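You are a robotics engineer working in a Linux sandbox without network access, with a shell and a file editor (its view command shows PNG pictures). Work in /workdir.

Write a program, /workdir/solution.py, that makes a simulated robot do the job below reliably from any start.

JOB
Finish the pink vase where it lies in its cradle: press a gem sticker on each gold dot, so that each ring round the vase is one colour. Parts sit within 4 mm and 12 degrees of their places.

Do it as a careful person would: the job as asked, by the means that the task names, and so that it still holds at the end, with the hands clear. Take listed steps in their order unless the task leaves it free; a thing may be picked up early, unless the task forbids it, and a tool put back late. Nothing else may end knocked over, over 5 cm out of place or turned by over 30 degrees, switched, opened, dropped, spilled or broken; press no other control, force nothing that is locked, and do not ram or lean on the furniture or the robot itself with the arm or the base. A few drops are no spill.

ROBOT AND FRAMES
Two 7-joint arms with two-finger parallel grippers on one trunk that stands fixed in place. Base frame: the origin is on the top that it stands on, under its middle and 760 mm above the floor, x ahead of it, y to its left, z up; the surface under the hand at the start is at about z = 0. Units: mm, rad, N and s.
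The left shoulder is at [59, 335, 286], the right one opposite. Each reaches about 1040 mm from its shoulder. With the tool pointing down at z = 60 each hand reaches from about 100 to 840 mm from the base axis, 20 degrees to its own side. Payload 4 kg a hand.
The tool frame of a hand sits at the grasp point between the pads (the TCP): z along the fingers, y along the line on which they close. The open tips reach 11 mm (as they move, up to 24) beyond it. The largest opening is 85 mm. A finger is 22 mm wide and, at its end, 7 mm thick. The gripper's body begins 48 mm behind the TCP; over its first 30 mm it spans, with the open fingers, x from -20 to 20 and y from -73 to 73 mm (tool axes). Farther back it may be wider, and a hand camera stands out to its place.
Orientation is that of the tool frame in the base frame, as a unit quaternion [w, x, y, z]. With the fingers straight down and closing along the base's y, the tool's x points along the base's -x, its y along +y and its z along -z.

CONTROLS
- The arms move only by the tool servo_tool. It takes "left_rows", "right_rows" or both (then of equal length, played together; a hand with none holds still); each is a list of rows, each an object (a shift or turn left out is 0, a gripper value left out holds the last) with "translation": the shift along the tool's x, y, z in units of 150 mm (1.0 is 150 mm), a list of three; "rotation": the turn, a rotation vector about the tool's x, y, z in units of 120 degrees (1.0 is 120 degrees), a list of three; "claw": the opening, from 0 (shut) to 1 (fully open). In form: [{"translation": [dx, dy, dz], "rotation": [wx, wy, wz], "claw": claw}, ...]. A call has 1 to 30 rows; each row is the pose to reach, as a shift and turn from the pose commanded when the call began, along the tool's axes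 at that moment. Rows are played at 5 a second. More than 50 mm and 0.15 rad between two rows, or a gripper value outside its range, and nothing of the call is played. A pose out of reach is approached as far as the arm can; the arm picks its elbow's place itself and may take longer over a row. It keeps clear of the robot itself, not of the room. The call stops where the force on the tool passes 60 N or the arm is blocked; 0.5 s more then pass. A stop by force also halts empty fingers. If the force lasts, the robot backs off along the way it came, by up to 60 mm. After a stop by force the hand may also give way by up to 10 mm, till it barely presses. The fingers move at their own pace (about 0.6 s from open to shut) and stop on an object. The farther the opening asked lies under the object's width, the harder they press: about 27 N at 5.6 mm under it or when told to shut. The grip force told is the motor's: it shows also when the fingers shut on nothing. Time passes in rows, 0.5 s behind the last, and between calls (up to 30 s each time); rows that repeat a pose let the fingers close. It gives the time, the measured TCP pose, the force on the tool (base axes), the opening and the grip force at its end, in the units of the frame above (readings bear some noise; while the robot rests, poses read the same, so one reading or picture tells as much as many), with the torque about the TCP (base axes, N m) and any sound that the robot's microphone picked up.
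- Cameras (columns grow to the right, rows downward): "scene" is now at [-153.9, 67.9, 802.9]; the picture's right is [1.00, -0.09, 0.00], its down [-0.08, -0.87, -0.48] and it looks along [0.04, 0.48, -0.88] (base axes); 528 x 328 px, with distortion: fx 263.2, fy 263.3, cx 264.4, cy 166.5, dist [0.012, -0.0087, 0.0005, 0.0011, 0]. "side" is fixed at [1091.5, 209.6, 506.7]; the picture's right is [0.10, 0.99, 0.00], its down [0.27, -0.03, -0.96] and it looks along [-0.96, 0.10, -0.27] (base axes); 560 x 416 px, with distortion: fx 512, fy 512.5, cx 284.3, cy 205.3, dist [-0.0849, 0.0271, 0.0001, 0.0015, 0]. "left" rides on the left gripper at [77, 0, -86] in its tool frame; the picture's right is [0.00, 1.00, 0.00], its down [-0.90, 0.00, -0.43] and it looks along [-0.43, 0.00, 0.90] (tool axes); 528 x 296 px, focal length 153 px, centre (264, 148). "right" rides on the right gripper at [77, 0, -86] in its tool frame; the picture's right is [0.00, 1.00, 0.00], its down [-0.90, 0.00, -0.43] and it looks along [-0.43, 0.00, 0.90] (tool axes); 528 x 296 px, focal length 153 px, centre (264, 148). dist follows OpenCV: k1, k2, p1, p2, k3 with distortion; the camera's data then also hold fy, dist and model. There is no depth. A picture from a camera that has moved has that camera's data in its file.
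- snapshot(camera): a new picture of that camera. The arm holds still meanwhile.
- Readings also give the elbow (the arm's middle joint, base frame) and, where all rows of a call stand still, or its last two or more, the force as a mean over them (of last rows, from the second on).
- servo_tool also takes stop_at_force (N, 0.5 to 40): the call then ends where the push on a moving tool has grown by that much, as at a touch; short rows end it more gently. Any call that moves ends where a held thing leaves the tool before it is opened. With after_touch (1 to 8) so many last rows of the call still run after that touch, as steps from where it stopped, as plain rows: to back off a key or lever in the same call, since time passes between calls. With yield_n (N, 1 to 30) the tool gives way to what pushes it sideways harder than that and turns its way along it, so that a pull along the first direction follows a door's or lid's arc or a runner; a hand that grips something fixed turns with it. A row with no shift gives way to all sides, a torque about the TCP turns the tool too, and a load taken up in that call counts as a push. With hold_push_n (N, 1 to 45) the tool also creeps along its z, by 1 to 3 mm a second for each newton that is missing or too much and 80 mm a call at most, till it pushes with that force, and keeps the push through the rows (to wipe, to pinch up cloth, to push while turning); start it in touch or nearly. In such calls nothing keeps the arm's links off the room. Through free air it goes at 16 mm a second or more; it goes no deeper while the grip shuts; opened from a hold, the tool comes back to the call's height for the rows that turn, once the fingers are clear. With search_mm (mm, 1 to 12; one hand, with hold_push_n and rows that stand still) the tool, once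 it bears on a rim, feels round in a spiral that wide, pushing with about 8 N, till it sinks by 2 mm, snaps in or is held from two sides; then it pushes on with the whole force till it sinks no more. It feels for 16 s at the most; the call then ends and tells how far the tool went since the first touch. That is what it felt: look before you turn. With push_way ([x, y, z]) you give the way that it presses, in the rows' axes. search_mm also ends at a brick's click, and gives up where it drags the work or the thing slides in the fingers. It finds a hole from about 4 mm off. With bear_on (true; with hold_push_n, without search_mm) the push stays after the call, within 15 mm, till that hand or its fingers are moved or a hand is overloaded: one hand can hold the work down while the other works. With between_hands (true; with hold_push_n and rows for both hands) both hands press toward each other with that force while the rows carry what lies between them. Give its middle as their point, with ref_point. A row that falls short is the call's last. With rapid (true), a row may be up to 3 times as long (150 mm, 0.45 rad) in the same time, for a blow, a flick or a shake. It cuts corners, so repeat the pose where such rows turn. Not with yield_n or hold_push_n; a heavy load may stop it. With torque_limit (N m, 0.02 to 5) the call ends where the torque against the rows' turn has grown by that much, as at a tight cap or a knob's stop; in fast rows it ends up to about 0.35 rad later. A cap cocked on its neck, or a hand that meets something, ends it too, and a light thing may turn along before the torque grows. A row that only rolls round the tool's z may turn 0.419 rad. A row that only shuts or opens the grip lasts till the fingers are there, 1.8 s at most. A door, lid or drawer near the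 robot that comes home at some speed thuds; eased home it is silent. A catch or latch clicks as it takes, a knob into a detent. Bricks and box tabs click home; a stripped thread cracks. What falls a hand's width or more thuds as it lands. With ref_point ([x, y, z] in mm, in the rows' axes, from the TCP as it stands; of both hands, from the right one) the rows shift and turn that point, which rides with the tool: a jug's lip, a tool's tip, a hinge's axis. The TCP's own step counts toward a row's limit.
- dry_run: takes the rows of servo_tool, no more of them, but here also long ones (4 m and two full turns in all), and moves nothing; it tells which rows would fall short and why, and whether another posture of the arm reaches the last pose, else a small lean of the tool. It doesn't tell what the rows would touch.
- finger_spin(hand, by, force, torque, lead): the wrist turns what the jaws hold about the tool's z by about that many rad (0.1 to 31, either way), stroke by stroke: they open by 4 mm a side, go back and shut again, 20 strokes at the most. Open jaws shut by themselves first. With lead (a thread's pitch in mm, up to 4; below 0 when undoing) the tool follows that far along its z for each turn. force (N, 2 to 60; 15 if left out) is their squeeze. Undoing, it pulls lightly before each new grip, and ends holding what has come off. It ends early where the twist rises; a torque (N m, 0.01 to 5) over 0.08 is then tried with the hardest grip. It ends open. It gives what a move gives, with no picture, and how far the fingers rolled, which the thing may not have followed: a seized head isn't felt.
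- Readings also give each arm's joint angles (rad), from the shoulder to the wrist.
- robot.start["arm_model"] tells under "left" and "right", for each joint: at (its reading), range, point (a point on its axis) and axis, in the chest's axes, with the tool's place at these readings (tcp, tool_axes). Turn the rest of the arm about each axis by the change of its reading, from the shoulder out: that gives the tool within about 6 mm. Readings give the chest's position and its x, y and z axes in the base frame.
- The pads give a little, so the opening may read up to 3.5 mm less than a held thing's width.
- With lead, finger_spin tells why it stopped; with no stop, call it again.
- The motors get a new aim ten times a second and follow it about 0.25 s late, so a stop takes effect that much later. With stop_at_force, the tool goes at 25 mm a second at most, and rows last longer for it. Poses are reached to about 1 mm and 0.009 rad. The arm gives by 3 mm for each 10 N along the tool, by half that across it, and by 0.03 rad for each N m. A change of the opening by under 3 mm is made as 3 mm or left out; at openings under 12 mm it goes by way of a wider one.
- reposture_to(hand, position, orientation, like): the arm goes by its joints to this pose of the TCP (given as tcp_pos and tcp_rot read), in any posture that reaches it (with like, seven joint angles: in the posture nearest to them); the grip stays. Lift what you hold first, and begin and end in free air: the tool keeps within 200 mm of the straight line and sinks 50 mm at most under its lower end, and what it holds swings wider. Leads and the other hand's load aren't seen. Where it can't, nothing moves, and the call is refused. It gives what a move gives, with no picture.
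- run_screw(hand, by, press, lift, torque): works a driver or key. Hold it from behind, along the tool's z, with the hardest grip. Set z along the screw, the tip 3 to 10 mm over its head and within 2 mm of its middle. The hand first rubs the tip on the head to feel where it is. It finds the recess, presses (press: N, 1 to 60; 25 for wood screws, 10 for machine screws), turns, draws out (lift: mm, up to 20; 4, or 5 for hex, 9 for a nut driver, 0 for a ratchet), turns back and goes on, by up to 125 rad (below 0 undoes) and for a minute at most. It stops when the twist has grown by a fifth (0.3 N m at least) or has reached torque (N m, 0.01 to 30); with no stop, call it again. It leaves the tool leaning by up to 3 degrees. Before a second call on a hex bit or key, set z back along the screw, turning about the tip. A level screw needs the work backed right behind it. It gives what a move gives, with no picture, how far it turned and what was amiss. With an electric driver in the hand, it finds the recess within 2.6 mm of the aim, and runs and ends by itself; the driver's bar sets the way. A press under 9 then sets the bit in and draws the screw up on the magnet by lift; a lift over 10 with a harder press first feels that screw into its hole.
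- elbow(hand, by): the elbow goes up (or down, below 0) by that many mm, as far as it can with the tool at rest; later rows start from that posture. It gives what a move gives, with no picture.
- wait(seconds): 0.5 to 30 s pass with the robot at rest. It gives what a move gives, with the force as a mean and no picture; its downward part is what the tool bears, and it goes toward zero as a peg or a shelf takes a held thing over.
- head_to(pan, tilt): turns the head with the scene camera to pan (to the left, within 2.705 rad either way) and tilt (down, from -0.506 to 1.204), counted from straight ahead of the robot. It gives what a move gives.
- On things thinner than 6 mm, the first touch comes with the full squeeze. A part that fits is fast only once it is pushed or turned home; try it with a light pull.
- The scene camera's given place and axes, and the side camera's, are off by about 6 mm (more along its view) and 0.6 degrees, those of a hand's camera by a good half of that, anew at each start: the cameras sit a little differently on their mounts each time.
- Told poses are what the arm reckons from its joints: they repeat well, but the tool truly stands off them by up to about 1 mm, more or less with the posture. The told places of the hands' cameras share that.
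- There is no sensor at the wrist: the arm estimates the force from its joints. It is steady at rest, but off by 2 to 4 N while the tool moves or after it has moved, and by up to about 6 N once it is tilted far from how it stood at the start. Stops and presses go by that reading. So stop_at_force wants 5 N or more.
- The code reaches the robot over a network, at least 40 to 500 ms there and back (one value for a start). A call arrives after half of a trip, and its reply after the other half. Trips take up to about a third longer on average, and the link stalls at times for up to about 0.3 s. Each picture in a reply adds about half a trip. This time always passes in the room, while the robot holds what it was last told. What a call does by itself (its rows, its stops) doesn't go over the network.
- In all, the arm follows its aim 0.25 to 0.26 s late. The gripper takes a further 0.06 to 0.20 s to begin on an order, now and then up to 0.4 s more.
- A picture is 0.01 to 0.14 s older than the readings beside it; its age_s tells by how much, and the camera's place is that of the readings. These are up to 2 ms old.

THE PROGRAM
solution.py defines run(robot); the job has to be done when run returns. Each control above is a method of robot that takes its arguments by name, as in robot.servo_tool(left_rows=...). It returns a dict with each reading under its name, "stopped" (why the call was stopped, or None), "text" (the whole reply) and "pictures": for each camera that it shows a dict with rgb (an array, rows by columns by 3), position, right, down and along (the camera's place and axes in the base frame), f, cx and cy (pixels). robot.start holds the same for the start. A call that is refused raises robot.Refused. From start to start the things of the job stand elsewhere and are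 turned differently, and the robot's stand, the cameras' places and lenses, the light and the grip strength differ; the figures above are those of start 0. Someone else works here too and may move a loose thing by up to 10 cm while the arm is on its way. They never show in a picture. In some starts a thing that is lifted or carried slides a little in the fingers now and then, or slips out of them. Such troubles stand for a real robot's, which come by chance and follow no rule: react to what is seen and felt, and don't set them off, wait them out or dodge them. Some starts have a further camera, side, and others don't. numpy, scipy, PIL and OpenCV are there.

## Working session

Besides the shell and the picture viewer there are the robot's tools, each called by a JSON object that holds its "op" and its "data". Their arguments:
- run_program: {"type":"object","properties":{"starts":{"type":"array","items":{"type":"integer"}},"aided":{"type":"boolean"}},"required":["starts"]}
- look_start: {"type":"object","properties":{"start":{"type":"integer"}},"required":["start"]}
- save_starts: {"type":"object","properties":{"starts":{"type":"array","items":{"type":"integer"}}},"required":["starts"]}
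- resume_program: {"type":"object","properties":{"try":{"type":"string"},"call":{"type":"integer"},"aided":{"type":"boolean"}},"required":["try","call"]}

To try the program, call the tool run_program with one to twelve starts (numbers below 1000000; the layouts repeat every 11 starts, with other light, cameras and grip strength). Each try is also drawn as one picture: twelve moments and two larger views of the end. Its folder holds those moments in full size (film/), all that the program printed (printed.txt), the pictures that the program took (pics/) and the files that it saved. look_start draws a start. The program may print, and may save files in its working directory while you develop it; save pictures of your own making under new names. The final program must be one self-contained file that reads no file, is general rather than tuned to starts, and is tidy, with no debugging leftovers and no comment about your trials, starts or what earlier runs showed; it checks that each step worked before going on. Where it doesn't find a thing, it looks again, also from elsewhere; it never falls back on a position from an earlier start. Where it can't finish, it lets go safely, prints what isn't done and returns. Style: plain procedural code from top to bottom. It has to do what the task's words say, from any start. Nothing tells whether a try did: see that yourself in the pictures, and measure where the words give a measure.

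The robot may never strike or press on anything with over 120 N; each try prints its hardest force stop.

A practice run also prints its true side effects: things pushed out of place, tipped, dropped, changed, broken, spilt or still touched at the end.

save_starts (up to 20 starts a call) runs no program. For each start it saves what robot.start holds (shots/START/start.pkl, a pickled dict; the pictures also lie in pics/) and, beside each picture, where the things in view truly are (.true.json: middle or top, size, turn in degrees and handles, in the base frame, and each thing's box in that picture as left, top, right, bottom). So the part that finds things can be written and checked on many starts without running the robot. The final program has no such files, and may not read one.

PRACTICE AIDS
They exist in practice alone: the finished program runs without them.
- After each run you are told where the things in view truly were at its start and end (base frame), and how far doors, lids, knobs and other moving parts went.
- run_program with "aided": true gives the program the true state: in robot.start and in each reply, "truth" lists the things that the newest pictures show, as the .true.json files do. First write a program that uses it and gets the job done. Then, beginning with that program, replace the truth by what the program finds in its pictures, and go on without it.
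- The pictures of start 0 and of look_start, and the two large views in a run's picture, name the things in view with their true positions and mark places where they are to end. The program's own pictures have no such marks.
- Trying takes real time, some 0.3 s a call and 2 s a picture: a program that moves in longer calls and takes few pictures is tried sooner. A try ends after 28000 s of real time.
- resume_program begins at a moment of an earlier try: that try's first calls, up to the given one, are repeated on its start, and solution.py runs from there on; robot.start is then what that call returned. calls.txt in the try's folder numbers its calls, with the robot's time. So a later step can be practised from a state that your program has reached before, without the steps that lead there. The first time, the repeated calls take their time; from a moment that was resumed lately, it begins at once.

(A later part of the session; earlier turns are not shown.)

```bash
cd /workdir; sed -n 1,470p dev/prog.py
```

```text
"""Presses a gem sticker on each gold dot of the pink vase, so that each ring is one colour."""
from types import SimpleNamespace
import pickle  # dev

import cv2
import numpy as np
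from scipy.ndimage import map_coordinates
from scipy.optimize import least_squares
from scipy.spatial.transform import Rotation

UP = np.array([0.0, 0.0, 1.0])

# The hand and the arm (mm). Places on the hand are in tool axes, with the fingers shut.
FINGER_CORNER = np.array([11.0, 0.0, 24.0])  # the fingers' end on the camera's side
SEEN_TIP = np.array([8.4, 0.0, 23.5])  # where the rounded fingertips end in a picture
CAMERA_PLACE = np.array([77.0, 0.0, -86.0])
WRIST_PLACE = np.array([0.0, 0.0, -310.0])
LEAST_FOLD = 258.0  # the wrist cannot come much nearer to the shoulder than this
MOUNT_DOUBT = np.array([3, 3, 5, 0.007, 0.007, 0.007])  # how far the camera may sit off its told place
POSE_DOUBT = 0.7  # how far the hand may stand off its told place
POST_ROOM = 150.0  # kept free round the head's post if possible
REACH = 650.0
PARK_HEIGHT = 380.0
SAFE_HEIGHT = 165.0
SWING_RADIUS = 105.0
SWING_LEAN = np.radians(32)
LEAST_LEAN = np.radians(20)
HOVER = 35.0
OPEN = 29.0
LIGHT_GRIP = 18.6

# The work (mm).
VASE_RADIUS = 42.0
VASE_TOP = 106.0
TILE_TOP = 9.0
GEM_WIDTHS = (18.4, 21.0)
CROWN = [(5.5, 9.9), (6.7, 9.9), (11.4, 5.3)]  # heights and radii of a gem's coloured part
BASE = [(0.7, 9.6)]  # the mirror-like part under it
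STAND_OUT = 1.5  # how far a held gem stands out beyond the fingers

ROUND = np.linspace(0, 2 * np.pi, 32, endpoint=False)
CIRCLE = np.column_stack([np.cos(ROUND), np.sin(ROUND)])


class Trouble(Exception):
    """A step did not work."""


class Short(Trouble):
    """The arm did not reach a pose."""


class Slipped(Trouble):
    """The gem has left the fingers."""


class Missing(Trouble):
    """A thing is not where it was seen."""


# ---------------------------------------------------------------- geometry

def length(vector):
    return np.linalg.norm(vector, axis=-1)


def unit(vector):
    return vector / length(vector)


def across(vector, normal):
    """The part of a vector that lies in the plane with this normal."""
    return vector - normal * (vector @ normal)[..., None]


def turn(axis, angle):
    return Rotation.from_rotvec(np.asarray(axis) * angle).as_matrix()


def plane_axes(normal):
    first = unit(across(np.array([0.0, 1.0, 0.0]), normal))
    return np.array([first, np.cross(normal, first)])


def grid(normal, reach, step):
    ticks = np.arange(-reach, reach + step / 2, step)
    return np.stack(np.meshgrid(ticks, ticks), -1) @ plane_axes(normal)


def gather(points, reach):
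    """Groups points that lie together; returns the indices of each group."""
    groups = []
    for index, point in enumerate(points):
        near = [group for group in groups if length(points[group].mean(0) - point) < reach]
        if near:
            near[0].append(index)
        else:
            groups.append([index])
    return groups


def tool_axes(normal, out, lean):
    """Fingers toward a surface, the camera on the side `out`, the wrist leaning that way."""
    out = unit(across(out, normal))
    x = out * np.cos(lean) - normal * np.sin(lean)
    z = -out * np.sin(lean) - normal * np.cos(lean)
    return np.column_stack([x, np.cross(z, x), z])


def pose_over(foot, normal, out, lean):
    """The pose with the fingers either side of a gem at `foot`, their ends on the surface."""
    axes = tool_axes(normal, out, lean)
    overlap = max(1.2 / np.tan(lean), 2.0)
    return foot + unit(across(out, normal)) * overlap - axes @ FINGER_CORNER, axes


def shifted(pose, shift):
    return pose[0] + shift, pose[1]


def outward(arm, point):
    return unit(across(point - arm.shoulder, UP))


def bearing(arm, point):
    return np.arctan2(*(point - arm.shoulder)[1::-1])


def within_reach(arm, point):
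    return 70 < length(across(point - arm.shoulder, UP)) < REACH and abs(bearing(arm, point)) < 2.3


def within_fold(arm, pose):
    return length(pose[0] + pose[1] @ WRIST_PLACE - arm.shoulder) >= LEAST_FOLD


def unfolded(arm, pose):
    """A pose in free air, leaned outward as far as the arm needs."""
    place, axes = pose
    step = turn(np.cross(UP, outward(arm, place)), 0.02)
    for _ in range(40):
        if within_fold(arm, (place, axes)):
            break
        axes = step @ axes
    return place, axes


def least_lean(arm, foot, normal, out):
    """The smallest lean at which the arm reaches a place so near to its base, or None."""
    for lean in np.arange(LEAST_LEAN, 2 * LEAST_LEAN, np.radians(2)):
        pose = pose_over(foot, normal, out, lean)
        if within_fold(arm, pose) and within_fold(arm, shifted(pose, normal * 45)):
            return lean
    return None


def plan_grasp(arm, foot, least):
    """The side and lean with which to take a gem: as upright as may be, and clear of the post."""
    options = []
    for yaw in np.radians(np.arange(-75, 76, 15)):
        out = turn(UP, yaw) @ outward(arm, foot)
        lean = least_lean(arm, foot, UP, out)
        if lean is not None:
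            lean = max(lean, least)
            place, axes = pose_over(foot, UP, out, lean)
            room = min(length((place + axes @ part)[:2]) for part in (CAMERA_PLACE, WRIST_PLACE))
            options.append((lean + 0.1 * abs(yaw) + 0.01 * max(POST_ROOM - room, 0), out, lean))
    if not options:
        raise Trouble("a gem lies out of the hand's reach")
    return min(options, key=lambda option: option[0])[1:]


# ---------------------------------------------------------------- moving

def make_arm(robot, hand):
    joints = np.array(robot.start["arm_model"][hand]["point"]) + robot.start["chest position"]
    arm = SimpleNamespace(robot=robot, hand=hand, reply=robot.start, mount=np.zeros(6), gem=None,
                          shoulder=np.append(joints[0, :2], joints[1, 2]))
    arm.aim = measured_pose(arm)
    return arm


def reading(arm, name):
    return np.array(arm.reply[f"{arm.hand}_{name}"])


def measured_pose(arm):
    return reading(arm, "tcp_pos"), Rotation.from_quat(np.roll(reading(arm, "tcp_rot"), -1)).as_matrix()


def play(arm, poses, opening=None):
    """Plays one row for each pose, with the fingers told to the opening (mm) if one is given.

    The rows are rounded as the robot rounds them, so that `arm.aim` stays the pose it is told to hold.
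    """
    claw = {} if opening is None else {"claw": opening / 85}
    for first in range(0, len(poses), 30):
        place, axes = arm.aim
        steps = [((axes.T @ (p - place)).round(1), Rotation.from_matrix(axes.T @ r).as_rotvec().round(3))
                 for p, r in poses[first:first + 30]]
        rows = [{"translation": (shift / 150).tolist(), "rotation": (twist / np.radians(120)).tolist(), **claw}
                for shift, twist in steps]
        arm.reply = arm.robot.servo_tool(**{f"{arm.hand}_rows": rows})
        arm.aim = place + axes @ steps[-1][0], axes @ turn(steps[-1][1], 1)
        extra = [x for x in arm.reply['text'].split('\n') if not x.startswith(('left_', 'right_', 'clock', 'chest', 'head', 'truth', 'left joints', 'right joints'))]  # dev
        if extra: log(arm, 'TEXT', extra)  # dev
        if arm.reply["stopped"]:
            arm.aim = measured_pose(arm)
            kind = Slipped if "left the tool" in arm.reply["stopped"] else Trouble
            raise kind(f"the arm was stopped: {arm.reply['stopped']}")
        if "out of reach" in arm.reply["text"]:
            arm.aim = measured_pose(arm)
            raise Short("the arm fell short of a pose")


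def line(start, goal, step=25.0, sweep=0.135):
    """Poses on the straight way to a goal, at most `step` mm and `sweep` rad apart."""
    twist = Rotation.from_matrix(start[1].T @ goal[1]).as_rotvec()
    count = int(np.ceil(max(length(goal[0] - start[0]) / step, length(twist) / sweep, 1)))
    return [(start[0] + (goal[0] - start[0]) * share, start[1] @ turn(twist, share))
            for share in np.arange(1, count + 1) / count]


def move(arm, goal, opening=None, step=25.0, rest=1):
    """Goes straight to a pose and rests there for some rows."""
    play(arm, line(arm.aim, goal, step) + [goal] * rest, opening)


def set_fingers(arm, opening):
    play(arm, [arm.aim] * 4, opening)


def raised(pose, height):
    return shifted(pose, UP * max(height - pose[0][2], 0))


def tucked(arm, angle):
    """The pose close to the arm's base in which the hand swings round it."""
    out = turn(UP, angle)[:, 0]
    return across(arm.shoulder, UP) + out * SWING_RADIUS + UP * SAFE_HEIGHT, tool_axes(UP, out, SWING_LEAN)


def way_to(arm, goal):
    """Poses that lead to a goal above the vase, and tightly round the front of the arm's base."""
    stops = [raised(arm.aim, SAFE_HEIGHT), raised(goal, SAFE_HEIGHT)]
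    start, end = bearing(arm, arm.aim[0]), bearing(arm, goal[0])
    if abs(end - start) > 1.0:
        stops[1:1] = [tucked(arm, angle) for angle in np.linspace(start, end, int(abs(end - start) / 0.13) + 2)]
    poses = [arm.aim]
    for stop in stops + [goal]:
        for pose in line(poses[-1], unfolded(arm, stop)):
            poses += line(poses[-1], unfolded(arm, pose), 45.0, 0.145)
    return poses[1:] + [goal] * 2


def take_posture(arm, spot):
    """Brings the hand high over the way to a spot, with the elbow up and the camera facing outward."""
    move(arm, raised(arm.aim, PARK_HEIGHT))
    log(arm, 'POSTURE', reading(arm, 'joint angles'))  # dev
    angle = np.clip(bearing(arm, spot), -1.1, 1.1)
    out = turn(UP, angle)[:, 0]
    place, axes = across(arm.shoulder, UP) + out * 320 + UP * 330, tool_axes(UP, out, 0)
    arm.reply = arm.robot.reposture_to(hand=arm.hand, position=place.tolist(),
                                       orientation=np.roll(Rotation.from_matrix(axes).as_quat(), 1).tolist(),
                                       like=[-np.sign(arm.shoulder[1]) * angle, 0.1, 0, 1.7, 0, 1.35, 0])
    arm.aim = place, axes
    if arm.reply["stopped"] or length(measured_pose(arm)[0] - place) > 10:
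        arm.aim = measured_pose(arm)
        raise Trouble("the arm did not reach its working posture")


def travel(arm, goal, opening=None):
    """Goes to a pose in free air, with the elbow kept up."""
    try:
        play(arm, way_to(arm, goal), opening)
    except Short:
        take_posture(arm, arm.aim[0])
        play(arm, way_to(arm, goal), opening)
    log(arm, 'travel miss %.1f' % length(measured_pose(arm)[0] - goal[0]), goal[0].round(), reading(arm, 'joint angles').round(1))  # dev
    if length(measured_pose(arm)[0] - goal[0]) > 2:
        arm.aim = measured_pose(arm)[0], arm.aim[1]
        move(arm, goal, rest=2)
    if 0.9 < abs(reading(arm, "joint angles")[2]) < 2.0:
        arm.reply = arm.robot.elbow(hand=arm.hand, by=300)


def park(arm):
    """Puts a hand high and straight ahead of its shoulder, out of the other's way."""
    place, axes = raised(arm.aim, PARK_HEIGHT)
    move(arm, (place, axes))
    swing = turn(UP, -bearing(arm, place))
    move(arm, (arm.shoulder + swing @ (place - arm.shoulder), swing @ axes))


def height_over(arm, pose, normal):
    return (measured_pose(arm)[0] - pose[0]) @ normal


def push_down(arm, pose, normal, start, step, force):
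    """Lowers the hand in steps from `start` above a pose until it pushes so hard; returns its height then."""
    move(arm, shifted(pose, normal * start), step=12, rest=2)
    free = reading(arm, "contact_force") @ normal
    o = ['%.1f:%.1f' % (start, height_over(arm, pose, normal))]  # dev
    for height in start - step * np.arange(1, 16):
        move(arm, shifted(pose, normal * height))
        o.append('%.1f' % (reading(arm, "contact_force") @ normal - free))  # dev
        if reading(arm, "contact_force") @ normal - free > force:
            log(arm, 'push', *o, '%.1f:%.1f' % (height, height_over(arm, pose, normal)))  # dev
            return height_over(arm, pose, normal)
    raise Missing("no surface was felt")


def settle(arm, pose, normal, height):
    """Brings the hand to a height above a pose, making up for what the arm lags."""
    aim = height
    for _ in range(4):
        move(arm, shifted(pose, normal * aim), step=8, rest=2)
        miss = height_over(arm, pose, normal) - height
        if abs(miss) < 0.35:
            break
        aim -= miss
    log(arm, 'settle %.1f %.1f %.1f' % (height, aim, miss))  # dev


def holds_gem(arm):
    return GEM_WIDTHS[0] < reading(arm, "width") < GEM_WIDTHS[1]


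# ---------------------------------------------------------------- pictures

def make_view(picture):
    """A picture with its camera's data, and its colours as logarithms."""
    return SimpleNamespace(logs=np.log(picture["rgb"].astype(np.float32) + 8), place=np.array(picture["position"]),
                           axes=np.column_stack([picture["right"], picture["down"], picture["along"]]),
                           focal=picture["f"], centre=np.array([picture["cx"], picture["cy"]]))


def remounted(view, error):
    """The view with the error of the camera's mount (a shift and a turn) taken out."""
    return SimpleNamespace(**{**vars(view), "place": view.place + view.axes @ error[:3],
                              "axes": view.axes @ turn(error[3:], 1)})


def look(arm):
    reply = arm.robot.snapshot(camera=arm.hand)
    SHOTS.append(dict(pic=reply['pictures'][arm.hand], truth=reply.get('truth'), pose=measured_pose(arm), mount=arm.mount.copy(), tag=__import__('sys')._getframe(1).f_code.co_name, clock=arm.reply['clock']))  # dev
    return remounted(make_view(reply["pictures"][arm.hand]), arm.mount)


def look_at(arm, point, out, distance, yaw=0, roll=0, lean=0, back=0):
    """A view from above a point (angles in degrees), or from as near to there as the arm gets."""
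    normal = turn(out, np.radians(roll)) @ UP
    axes = tool_axes(normal, turn(UP, np.radians(yaw)) @ out, np.radians(lean))
    try:
        travel(arm, unfolded(arm, (point + normal * distance - out * back, axes)))
    except Short:
        set_fingers(arm, None)
    return look(arm)


def head_views(robot):
    """Views from the head: as it stands, and then turned to either side."""
    yield make_view(robot.snapshot(camera="scene")["pictures"]["scene"])
    pan = robot.start["head pan, tilt"][0]
    for other in (pan + 0.3, pan - 0.4, 0.0, -pan, pan):
        robot.head_to(pan=other, tilt=1.05)
        yield make_view(robot.snapshot(camera="scene")["pictures"]["scene"])


def project(view, points):
    local = (points - view.place) @ view.axes
    return view.centre + view.focal * local[..., :2] / np.maximum(local[..., 2:], 1e-3)


def on_plane(view, pixels, point, normal):
    """Where the rays through some pixels meet a plane."""
    rays = (pixels - view.centre) / view.focal @ view.axes[:, :2].T + view.axes[:, 2]
    return view.place + rays * ((point - view.place) @ normal / (rays @ normal))[..., None]


def sample(view, pixels):
    """The log colours at some pixels; not a number outside the picture."""
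    places = [pixels[..., 1], pixels[..., 0]]
    return np.stack([map_coordinates(view.logs[..., k], places, order=1, cval=np.nan) for k in range(3)], -1)


def tint(logs):
    """Red and blue against green, which leaves the brightness out."""
    return logs[..., [0, 2]] - logs[..., 1:2]


def red_and_blue(logs):
    return np.moveaxis(tint(logs), -1, 0)


def is_pink(logs):
    red, blue = red_and_blue(logs)
    return ((red + blue > 0.08) & (red > 0.06) & (red < 0.65) & (blue > -0.25) & (blue < 0.6 * red + 0.03)
            & (logs[..., 0] > 3.7))


def is_gold(logs):
    red, blue = red_and_blue(logs)
    return (red + blue < 0.0) & (blue < -0.15) & (red > 0.03)


def is_vivid(logs):
    """Green, blue or purple, as the coloured gems are."""
    red, blue = red_and_blue(logs)
    return ((red < -0.3) | (blue > 0.35)) & (logs.max(-1) > 3.9)


def hue(logs):
    """The middle colour of some samples: on the unit circle if it is vivid, near zero if it is white."""
    tints = tint(logs).reshape(-1, 2)
    tints = tints[np.isfinite(tints).all(1)]
    middle = np.median(tints, axis=0) if len(tints) else np.zeros(2)
    return middle / max(length(middle), 0.45)


def same_colour(one, other):
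    return length(one - other) < 0.6


def smooth(view):
    return cv2.GaussianBlur(view.logs, (0, 0), 0.6)


def grown(mask, pixels):
    return cv2.dilate(mask.astype(np.uint8), np.ones((2 * pixels + 1,) * 2, np.uint8)) > 0


def patches(mask, least):
    """Each connected patch of a mask that has at least so many pixels."""
    count, labels, stats, _ = cv2.connectedComponentsWithStats(mask.astype(np.uint8))
    return [labels == label for label in range(1, count) if stats[label, cv2.CC_STAT_AREA] >= least]


def pixels_of(mask):
    return np.argwhere(mask)[:, ::-1].astype(float)


def patch_on_level(view, patch, height):
    """The middle of a patch that lies at some height, and about how many mm2 it covers."""
    middle = on_plane(view, pixels_of(patch).mean(0), UP * height, UP)
    depth = max((middle - view.place) @ view.axes[:, 2], 0)
    return middle, patch.sum() * (depth / view.focal) ** 2


# ---------------------------------------------------------------- finding the vase and its dots

def vases_in(view):
    """Pink patches that may be the vase, with their middles; those that have gems beside them first."""
    logs = smooth(view)
    magenta = tint(logs).sum(-1)
    pink = is_pink(logs) & (magenta > np.median(magenta[length(tint(logs)) < 0.25]) + 0.14)
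    pink = cv2.morphologyEx(pink.astype(np.uint8), cv2.MORPH_OPEN, np.ones((3, 3)))
    vivid = is_vivid(view.logs)
    found = []
    for patch in patches(pink, 20):
        middle, area = patch_on_level(view, patch, VASE_TOP - 15)
        if 1500 < area < 30000:
            found.append((vivid[grown(patch, 4)].mean(), area, across(middle, UP) + UP * VASE_TOP, patch))
    return [entry[2:] for entry in sorted(found, key=lambda entry: entry[:2], reverse=True)]


def centre_on_vase(arm, spot):
    """Looks down near a spot until the vase is under the hand; returns its top and the way it lies."""
    for distance in (190, 150, 150):
        view = look_at(arm, spot, outward(arm, spot), distance)
```

```bash
cd /workdir; sed -n 470,1000p dev/prog.py
```

```text
        view = look_at(arm, spot, outward(arm, spot), distance)
        near = [(top, patch) for top, patch in vases_in(view) if length(top - spot) < 200 and within_reach(arm, top)]
        if not near:
            break
        top, patch = near[0]
        if distance == 150 and length(top - spot) < 40:
            places = on_plane(view, pixels_of(patch), UP * (VASE_TOP - 15), UP)
            outline = cv2.minAreaRect(places[:, :2].astype(np.float32))
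            (x, y), (width, height), angle = outline
            axis = turn(UP, np.radians(angle + 90 * (height > width)))[:, 0]
            return np.array([x, y, VASE_TOP]), axis * np.sign(axis @ outward(arm, top))
        spot = top
    raise Missing("the vase does not show under the hand")


def dot_pixels(view):
    """The middles of the gold spots that have pink all round them, or pink overexposed to white."""
    logs = smooth(view)
    pink = is_pink(logs) | ((logs[..., 0] > np.log(250)) & (logs[..., 2] > np.log(215)))
    blue = red_and_blue(logs)[1]
    found = []
    for patch in patches(is_gold(logs) & grown(pink, 12), 4):
        rim = grown(patch, 2) & ~grown(patch, 1)
        if patch.sum() < 500 and pink[rim].mean() > 0.8:
            weights = np.maximum(np.median(blue[rim]) - blue[patch], 1e-3)
            if weights.max() > 0.25:
                found.append(np.average(pixels_of(patch), 0, weights))
    return np.reshape(found, (-1, 2))


def fingertip_pixel(views, guess):
    """Where the shut fingers end in the picture: they alone are dark in all views."""
    light = np.exp(np.max([view.logs.mean(-1) for view in views], axis=0))
    column, row = np.round(guess).astype(int)
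    top = row - 16 + steepest(-light[row - 16:row + 17, column - 3:column + 4].mean(1))
    band = light[int(top) + 3:int(top) + 8].mean(0)
    left = column - 22 + steepest(-band[column - 22:column + 4])
    right = column - 3 + steepest(band[column - 3:column + 23])
    return np.array([(left + right) / 2, top])


def steepest(values):
    """Where a row of values rises most steeply, to a fraction of a step."""
    rises = np.maximum(np.diff(values), 1e-6)
    near = np.abs(np.arange(len(rises)) - rises.argmax()) <= 1
    return np.average(np.flatnonzero(near), weights=rises[near]) + 0.5


def measure_dots(views, tip):
    """Fits the dots' places and the error of the camera's mount to all views at once.

    `tip` is where the fingers ended in the last view, or None if the mount is known already.
    """
    sights = [(number, pixel) for number, view in enumerate(views) for pixel in dot_pixels(view)]
    rough = np.array([on_plane(views[number], pixel, UP * (VASE_TOP - 3), UP) for number, pixel in sights])
    groups = [group for group in gather(rough, 11.0) if len({sights[k][0] for k in group}) >= 3]
    if not groups:
        return np.zeros((0, 3)), np.zeros(6)
    doubt = np.concatenate([MOUNT_DOUBT * (1e-3 if tip is None else 1), np.full(3 * len(views), POSE_DOUBT)])
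    tip_pixel = None if tip is None else fingertip_pixel(views, project(views[-1], tip))

    def misfit(unknown):
        sways = unknown[6:len(doubt)].reshape(-1, 3)
        true_views = [remounted(view, unknown[:6]) for view in views]
        errors = [(project(true_views[sights[k][0]], dot + sways[sights[k][0]]) - sights[k][1]) / 0.2
                  for dot, group in zip(unknown[len(doubt):].reshape(-1, 3), groups) for k in group]
        if tip is not None:
            errors.append((project(true_views[-1], tip) - tip_pixel) / 0.05)
        return np.concatenate(errors + [unknown[:len(doubt)] / doubt])

    start = np.concatenate([0 * doubt] + [rough[group].mean(0) for group in groups])
    fit = least_squares(misfit, start, loss="soft_l1", f_scale=3, x_scale="jac")
    LOG.append(('BA', len(groups), [len(g) for g in groups], 'rms %.2f' % (0.2 * np.sqrt(np.mean(fit.fun[:-len(doubt)] ** 2))), fit.x[:3], fit.x[3:6] * 57.3, tip_pixel, 'sway %.1f' % abs(fit.x[6:len(doubt)]).max()))  # dev
    return fit.x[len(doubt):].reshape(-1, 3), fit.x[:6]


def fit_axis(dots, top, axis):
    """The vase's axis, as a point and a direction, from the dots on it and its rough place."""
    side = np.cross(UP, axis)

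    def axis_for(unknown):
        return top + side * unknown[0] + UP * (unknown[1] - VASE_RADIUS), turn(UP, unknown[2]) @ axis

    def misfit(unknown):
        centre, way = axis_for(unknown)
        return np.append((length(across(dots - centre, way)) - VASE_RADIUS) / 0.3, unknown / [5, 3, 0.08])

    return axis_for(least_squares(misfit, np.zeros(3), loss="soft_l1", x_scale="jac").x)


def ring_colour(views, centre, axis):
    """The colour of the gems that already sit round a point on the vase's axis."""
    normals = np.array([turn(axis, angle) @ UP for angle in np.radians(np.arange(-90, 91, 2))])
    places = centre + normals * (VASE_RADIUS + 7)
    samples = []
    for view in views:
        sight = across(view.place - places, axis)
        facing = (sight * normals).sum(1) > 0.5 * length(sight)
        samples += [sample(view, project(view, places[facing] + axis * shift)) for shift in (-3, 0, 3)]
    samples = np.vstack(samples)
    vivid = is_vivid(samples)
    return hue(samples[vivid]) if vivid.mean() > 0.006 else np.zeros(2)


def bare_sites(arm, top, axis):
    """The bare dots on the vase, from the arm's base outward, each with its ring's colour."""
    views = [look_at(arm, top, axis, 150),
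             look_at(arm, top, axis, 110, yaw=55),
             look_at(arm, top, axis, 100, roll=30, lean=5, back=15),
             look_at(arm, top, axis, 75, lean=15, back=-10),
             look_at(arm, top, axis, 100, roll=-30, lean=5, back=15),
             look_at(arm, top, axis, 110, yaw=-55)]
    arm.reply = arm.robot.wait(seconds=0.5)
    place, axes = measured_pose(arm)
    take_posture(arm, top)
    dots, error = measure_dots(views, None if arm.mount.any() else place + axes @ SEEN_TIP)
    arm.mount = arm.mount + error
    views = [remounted(view, error) for view in views]
    log(arm, 'rough', top, axis)  # dev
    centre, axis = fit_axis(dots, top, axis)
    log(arm, 'fine', centre, axis, *(LOG.pop() if LOG else []))  # dev
    sites = []
    for dot in sorted(dots, key=lambda dot: dot @ axis):
        radial = across(dot - centre, axis)
        if abs(length(radial) - VASE_RADIUS) < 3:
            sites.append(SimpleNamespace(dot=dot, normal=unit(radial), axis=axis,
                                         colour=ring_colour(views, dot - radial, axis)))
            log(arm, 'site', dot, unit(radial), '%.1f' % length(radial), sites[-1].colour)  # dev
    return sites


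def survey_vase(arm, spot):
    """The vase near a spot: its top, the way it lies and its bare dots."""
    top, axis = centre_on_vase(arm, spot)
    return SimpleNamespace(top=top, axis=axis, sites=bare_sites(arm, top, axis))


def find_vase(robot, arms):
    """Finds the vase and brings the nearer hand to it; returns that arm and the vase."""
    for view in head_views(robot):
        for spot, _ in vases_in(view)[:3]:
            arm, other = sorted(arms, key=lambda arm: length(arm.shoulder - spot))
            if within_reach(arm, spot):
                park(other)
                take_posture(arm, spot)
                set_fingers(arm, 0)
                try:
                    vase = survey_vase(arm, spot)
                    if vase.sites:
                        return arm, vase
                except Missing:
                    take_posture(arm, spot)
    raise Trouble("no pink vase with gold dots was found")


# ---------------------------------------------------------------- finding gems

def outline(view, foot, normal, rims):
    """Pixels on the outline of a gem, one for each direction of CIRCLE."""
    pixels = np.vstack([project(view, foot + normal * height + radius * CIRCLE @ plane_axes(normal))
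                        for height, radius in rims])
    return pixels[np.argmax(pixels @ CIRCLE.T, axis=0)]


def edge_worth(colour_step, light_step):
    """How much the steps in colour and in brightness across a line make it an edge, from 0 to 3."""
    return np.nan_to_num(2 * np.tanh(length(tint(colour_step)) / 0.35) + np.tanh(np.abs(light_step.mean(-1)) / 0.12))


def outline_score(view, foot, normal, shifts, sides=slice(None)):
    """How well a gem's outline fits the picture at each of some shifts from `foot`."""
    middle = foot + normal * 6
    moved = (project(view, middle + shifts) - project(view, middle))[:, None]
    steps = []
    for rims, gap in ((CROWN, 1.2), (CROWN + BASE, 0.9)):
        edge = outline(view, foot, normal, rims) + moved
        steps.append(sample(view, edge - CIRCLE * gap) - sample(view, edge + CIRCLE * gap))
    return edge_worth(*steps)[:, sides].mean(1)


def fit_gem(views, foot, normal, reach):
    """The gem whose outline best fits the views near `foot`: its place, colour and the score of the fit."""
    shifts = grid(normal, reach, 0.5).reshape(-1, 3)
    scores = np.mean([outline_score(view, foot, normal, shifts) for view in views], axis=0)
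    foot = foot + shifts[scores.argmax()]
    crown = foot + normal * 8.5 + grid(normal, 4.5, 1.5)
    colour = hue(np.array([sample(view, project(view, crown)) for view in views]))
    return SimpleNamespace(foot=foot, colour=colour, score=scores.max())


def is_coloured(gem):
    return length(gem.colour) > 0.5


def is_gem(gem):
    """A coloured gem shows a far clearer outline than a white one."""
    return gem.score > (2.0 if is_coloured(gem) else 0.55)


def stands_out(views, gem):
    """Whether the surface round a gem is plain enough that it is no corner or pattern of something else."""
    rings = [sample(view, project(view, gem.foot + 17 * CIRCLE @ plane_axes(UP))) for view in views]
    steps = rings - np.roll(rings, 1, axis=1)
    gem.calm = edge_worth(steps, steps).mean()  # dev
    return edge_worth(steps, steps).mean() < (gem.score - 1.8 if is_coloured(gem) else 0.36)


def roundness(view, places):
    """For a level grid of places a millimetre apart: how much a gem's rim shows round each."""
    flat = cv2.GaussianBlur(sample(view, project(view, places + UP * 4)), (0, 0), 0.7)
    total = 0
    for way in CIRCLE[::2]:
        inner, outer, far = (np.roll(flat, -np.round(way * radius).astype(int), (1, 0)) for radius in (8.3, 11.9, 15.5))
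        total += (edge_worth(inner - outer, inner - outer) - edge_worth(far - outer, far - outer)) / 16
    return total


def gems_in(views, spot):
    """The gems that lie round a spot, at its height."""
    places = spot + grid(UP, 130, 1)
    score = np.mean([roundness(view, places) for view in views], axis=0)
    peaks = (score == cv2.dilate(score, np.ones((17, 17)))) & (score > 0.15)
    gems = [fit_gem(views, place, UP, 3.5) for place in places[peaks]]
    return [gem for gem in gems if is_gem(gem) and stands_out(views, gem)]


def tiles_in(view):
    """The middles of groups of small vivid spots on a pale ground, the largest groups first."""
    ground = np.log(cv2.medianBlur(np.exp(view.logs).clip(1, 255).astype(np.uint8), 15).astype(np.float32))
    red, blue = red_and_blue(view.logs - ground)
    vivid = (np.hypot(red, blue) > 0.3) & ((red < -0.15) | (blue > 0.3))
    pale = (length(tint(ground)) < 0.3) & (ground.mean(-1) > 4.4)
    spots = [patch_on_level(view, patch, TILE_TOP + 7) for patch in patches(vivid & pale & ~grown(is_pink(smooth(view)), 0), 3)]
    spots = np.array([middle for middle, area in spots if 80 < area < 600]).reshape(-1, 3)
    return [spots[group] for group in sorted(gather(spots, 110), key=len, reverse=True)]


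def survey_spot(arm, spot):
    """The loose gems round a spot, on a tile or on the table."""
    out = outward(arm, spot)
    spot = across(spot, UP)
    views = [look_at(arm, spot, out, 150, yaw=50, back=20),
             look_at(arm, spot, out, 165, back=45),
             look_at(arm, spot, out, 150, yaw=-50, back=20)]
    found = gems_in(views, spot + UP * TILE_TOP) + gems_in(views, spot)
    gems = []
    for gem in sorted(found, key=lambda gem: gem.score + 0.15 * gem.foot[2] / TILE_TOP, reverse=True):
        if within_reach(arm, gem.foot) and all(length(gem.foot - other.foot) > 18 for other in gems):
            gems.append(gem)
            log(arm, 'gem', gem.foot, gem.colour, '%.2f %.2f' % (gem.score, gem.calm))  # dev
    return gems


def enough_gems(gems, sites):
    return all(sum(same_colour(gem.colour, site.colour) for gem in gems)
               >= sum(same_colour(other.colour, site.colour) for other in sites) for site in sites)


def likely_spots(arm, vase, first):
    """Where to look for gems: at some spots first, then wherever the head sees any."""
    yield from first
    for view in head_views(arm.robot):
        for spots in tiles_in(view):
            spots = spots[length(spots - vase.top) > 170]
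            if len(spots):
                yield (spots.min(0) + spots.max(0)) / 2


def find_gems(arm, vase, first):
    """Looks for loose gems until there is one for each bare dot, or no place is left to look."""
    gems, seen = [], []
    for spot in likely_spots(arm, vase, first):
        if within_reach(arm, spot) and all(length((spot - other)[:2]) > 60 for other in seen):
            seen.append(spot)
            log(arm, 'spot', spot)  # dev
            gems += [gem for gem in survey_spot(arm, spot) if all(length(gem.foot - other.foot) > 18 for other in gems)]
            if enough_gems(gems, vase.sites):
                break
    return gems


# ---------------------------------------------------------------- handling a gem

def hover_over_gem(arm, gem, least):
    """Brings the open fingers over a gem and measures it from there; returns the pose and lean to take it."""
    for _ in range(3):
        out, lean = plan_grasp(arm, gem.foot, least)
        travel(arm, shifted(pose_over(gem.foot, UP, out, lean), UP * HOVER), OPEN)
        seen = fit_gem([look(arm)], gem.foot, UP, 7)
        log(arm, 'hover', seen.foot - gem.foot, seen.colour, '%.2f' % seen.score, 'lean %.0f' % np.degrees(lean), 'true', off(seen.foot, UP, out))  # dev
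        if not (is_gem(seen) and same_colour(seen.colour, gem.colour)):
            break
        shift, gem.foot = length(seen.foot - gem.foot), seen.foot
        if shift < 5:
            return pose_over(gem.foot, UP, out, lean), lean
    raise Missing("a gem is not where it was seen")


def pick(arm, gem, site):
    """Takes a gem by its rim, and notes with it how and where it was taken."""
    least = least_lean(arm, site.dot, site.normal, site.axis)
    if least is None:
        raise Trouble("a dot lies out of the hand's reach")
    for _ in range(4):
        gem.pose, gem.lean = hover_over_gem(arm, gem, least)
        height = push_down(arm, gem.pose, UP, 3.0, 1.0, 4.0)
        if height < 3:
            settle(arm, gem.pose, UP, height + STAND_OUT)
            set_fingers(arm, 0)
            log(arm, 'grip', reading(arm, 'width'), '%.1f' % (height_over(arm, gem.pose, UP) - height))  # dev
            if holds_gem(arm):
                arm.gem = gem
                move(arm, shifted(gem.pose, UP * 25), step=10)
                if holds_gem(arm):
                    return
            set_fingers(arm, OPEN)
        move(arm, shifted(gem.pose, UP * HOVER), step=10)
    raise Missing("a gem could not be taken")


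def let_go(arm):
    """Draws the hand back and frees it; a held gem goes back to where it was taken."""
    place, axes = arm.aim
    move(arm, unfolded(arm, (place + unit(UP - axes[:, 2]) * 25, axes)), step=8)
    if arm.gem and holds_gem(arm):
        pose = arm.gem.pose
        travel(arm, shifted(pose, UP * HOVER))
        settle(arm, pose, UP, push_down(arm, pose, UP, 5.0, 1.0, 4.0) + 0.5)
        set_fingers(arm, OPEN)
        move(arm, shifted(pose, UP * HOVER), step=10)
    arm.gem = None


def hover_over_dot(arm, site, lean):
    """Carries the gem over its dot and measures the dot from there; returns None if it does not show."""
    travel(arm, shifted(pose_over(site.dot, site.normal, site.axis, lean), site.normal * HOVER))
    if not holds_gem(arm):
        raise Slipped("the gem is no longer in the fingers")
    view = look(arm)
    dots = on_plane(view, dot_pixels(view), site.dot, site.normal)
    log(arm, 'dot', *[d - site.dot for d in dots if length(d - site.dot) < 8])  # dev
    near = dots[length(dots - site.dot) < 5]
    return near[0] if len(near) else None


def touch_down(arm, pose, dot, site, start):
    """Presses the held gem on the vase, shifting it along until it is on the dot; returns that pose and its height."""
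    shifts = np.arange(-8, 8.1, 0.25)[:, None] * site.axis
    for last in (False, False, True):
        height = push_down(arm, pose, site.normal, start, 0.8, 4.0)
        scores = outline_score(look(arm), dot, site.normal, shifts, np.abs(CIRCLE[:, 1]) > 0.45)
        miss = shifts[np.argmax(scores - 0.04 * length(shifts))]
        log(arm, 'touch %.1f %.2f' % (miss @ site.axis, scores.max()), 'true', off(dot, site.normal, site.axis))  # dev
        if last or length(miss) < 1.3:
            return pose, height
        move(arm, shifted(pose, site.normal * (height + 4)), step=2)
        pose, start = shifted(pose, -miss), height + 2.5


def press_and_open(arm, pose, normal, height):
    """Presses the gem on in a light grip, which lets it lie flat and does not wrench it, and lets go."""
    try:
        move(arm, shifted(pose, normal * (height + 1.8)))
        move(arm, shifted(pose, normal * (height + 1.0)), LIGHT_GRIP, rest=3)
        push_down(arm, pose, normal, height + 0.7, 0.3, 2.2)
    except Slipped:
        pass
    set_fingers(arm, OPEN)


def stick(arm, site, dot, lean):
    """Sticks the held gem on its dot; if that fails, the gem is in the fingers again and False is returned.

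    A gem that has not stuck slides down against the lower finger when the fingers open.
    """
    normal, side = site.normal, np.cross(site.normal, site.axis)
    home = pose_over(dot, normal, site.axis, lean)
    pose, start, level = home, 6.0, None
    for attempt in range(6):
        pose, height = touch_down(arm, pose, dot, site, start)
        level = height if level is None else level
        press_and_open(arm, pose, normal, height)
        miss = fit_gem([look(arm)], dot, normal, 7).foot - dot
        slid = abs((dot + miss - measured_pose(arm)[0]) @ side) > 2.5
        log(arm, 'released', slid, '%.1f %.1f' % (miss @ side, miss @ site.axis), 'hand %.1f' % ((measured_pose(arm)[0] - dot) @ side), 'true', off(dot, normal, site.axis))  # dev
        if not slid:
            move(arm, shifted(pose, normal * 16), step=6)
            move(arm, shifted(home, normal * HOVER), rest=2)
            gem = fit_gem([look(arm)], dot, normal, 7)
            miss = gem.foot - dot
            log(arm, 'done %.1f %.1f %.2f' % (miss @ side, miss @ site.axis, gem.score), 'true', off(dot, normal, site.axis))  # dev
            if not is_gem(gem):
                raise Slipped("the gem did not stay on the vase")
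            if length(miss) < 2.2 + 0.2 * attempt:
                return True
            move(arm, shifted(pose, normal * 16))
        settle(arm, pose, normal, level + 0.3 + 0.2 * attempt)
        set_fingers(arm, 0)
        log(arm, 'regrip', reading(arm, 'width'))  # dev
        if not holds_gem(arm):
            raise Slipped("the gem could not be taken again")
        move(arm, shifted(pose, normal * (level + 5)), step=2)
        pose, start = pose if slid else shifted(pose, -miss), level + 3.0
    return False


# ---------------------------------------------------------------- the job

def set_gem(arm, vase, gem, site):
    """Brings a gem to a site, or else back. If the dot is not there, the vase is surveyed again."""
    pick(arm, gem, site)
    dot = hover_over_dot(arm, site, gem.lean)
    if dot is not None and stick(arm, site, dot, gem.lean):
        return True
    let_go(arm)
    if dot is None:
        vase.top, vase.axis = centre_on_vase(arm, vase.top)
        vase.sites = bare_sites(arm, vase.top, vase.axis)
    return False


def fill_sites(arm, vase):
    """Sets a gem on each bare dot for which one is found."""
    gems, setbacks = find_gems(arm, vase, []), 0
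    while setbacks < 8:
        pairs = [(site, gem) for site in vase.sites for gem in gems if same_colour(gem.colour, site.colour)]
        if not pairs:
            return
        site, gem = pairs[0]
        log(arm, 'GEM', len(vase.sites), gem.foot, site.dot)  # dev
        try:
            if set_gem(arm, vase, gem, site):
                vase.sites = [other for other in vase.sites if other is not site]
                gems = [other for other in gems if other is not gem]
            else:
                setbacks += 1
        except (Missing, Slipped) as trouble:
            print(f"Looking for the gems again: {trouble}.")
            setbacks += 1
            last_seen = [gem.foot, measured_pose(arm)[0]]
            let_go(arm)
            gems = find_gems(arm, vase, last_seen)


def run(robot):
    arms = [make_arm(robot, hand) for hand in ("left", "right")]
    try:
        arm, vase = find_vase(robot, arms)
        for _ in range(2):
            fill_sites(arm, vase)
            vase.sites = bare_sites(arm, vase.top, vase.axis)
            if not vase.sites:
                break
        else:
            print(f"Not done: {len(vase.sites)} gold dots are still bare.")
    except (Trouble, robot.Refused) as trouble:
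        print(f"Not done: {trouble}.")
    finally:  # dev
        pickle.dump(SHOTS, open('shots.pkl', 'wb'))  # dev


SHOTS, LOG, FILE = [], [], []  # dev
def log(arm, *words):  # dev
    np.set_printoptions(precision=2, suppress=True, linewidth=200)  # dev
    if not FILE: FILE.append(open('log.txt', 'w'))  # dev
    print('%.0f' % arm.reply['clock'], '#%d' % (len(SHOTS) - 1), *words, file=FILE[0], flush=True)  # dev
def off(foot, normal, axis=None):  # dev
    T = [np.array(t['centre']) - normal * 5.35 - foot for t in SHOTS[-1]['truth'] or [] if t['name'] == 'gem sticker']  # dev
    if not T: return None  # dev
    d = min(T, key=length)  # dev
    return d if axis is None else np.array([d @ np.cross(normal, axis), d @ axis, d @ normal])  # dev
```

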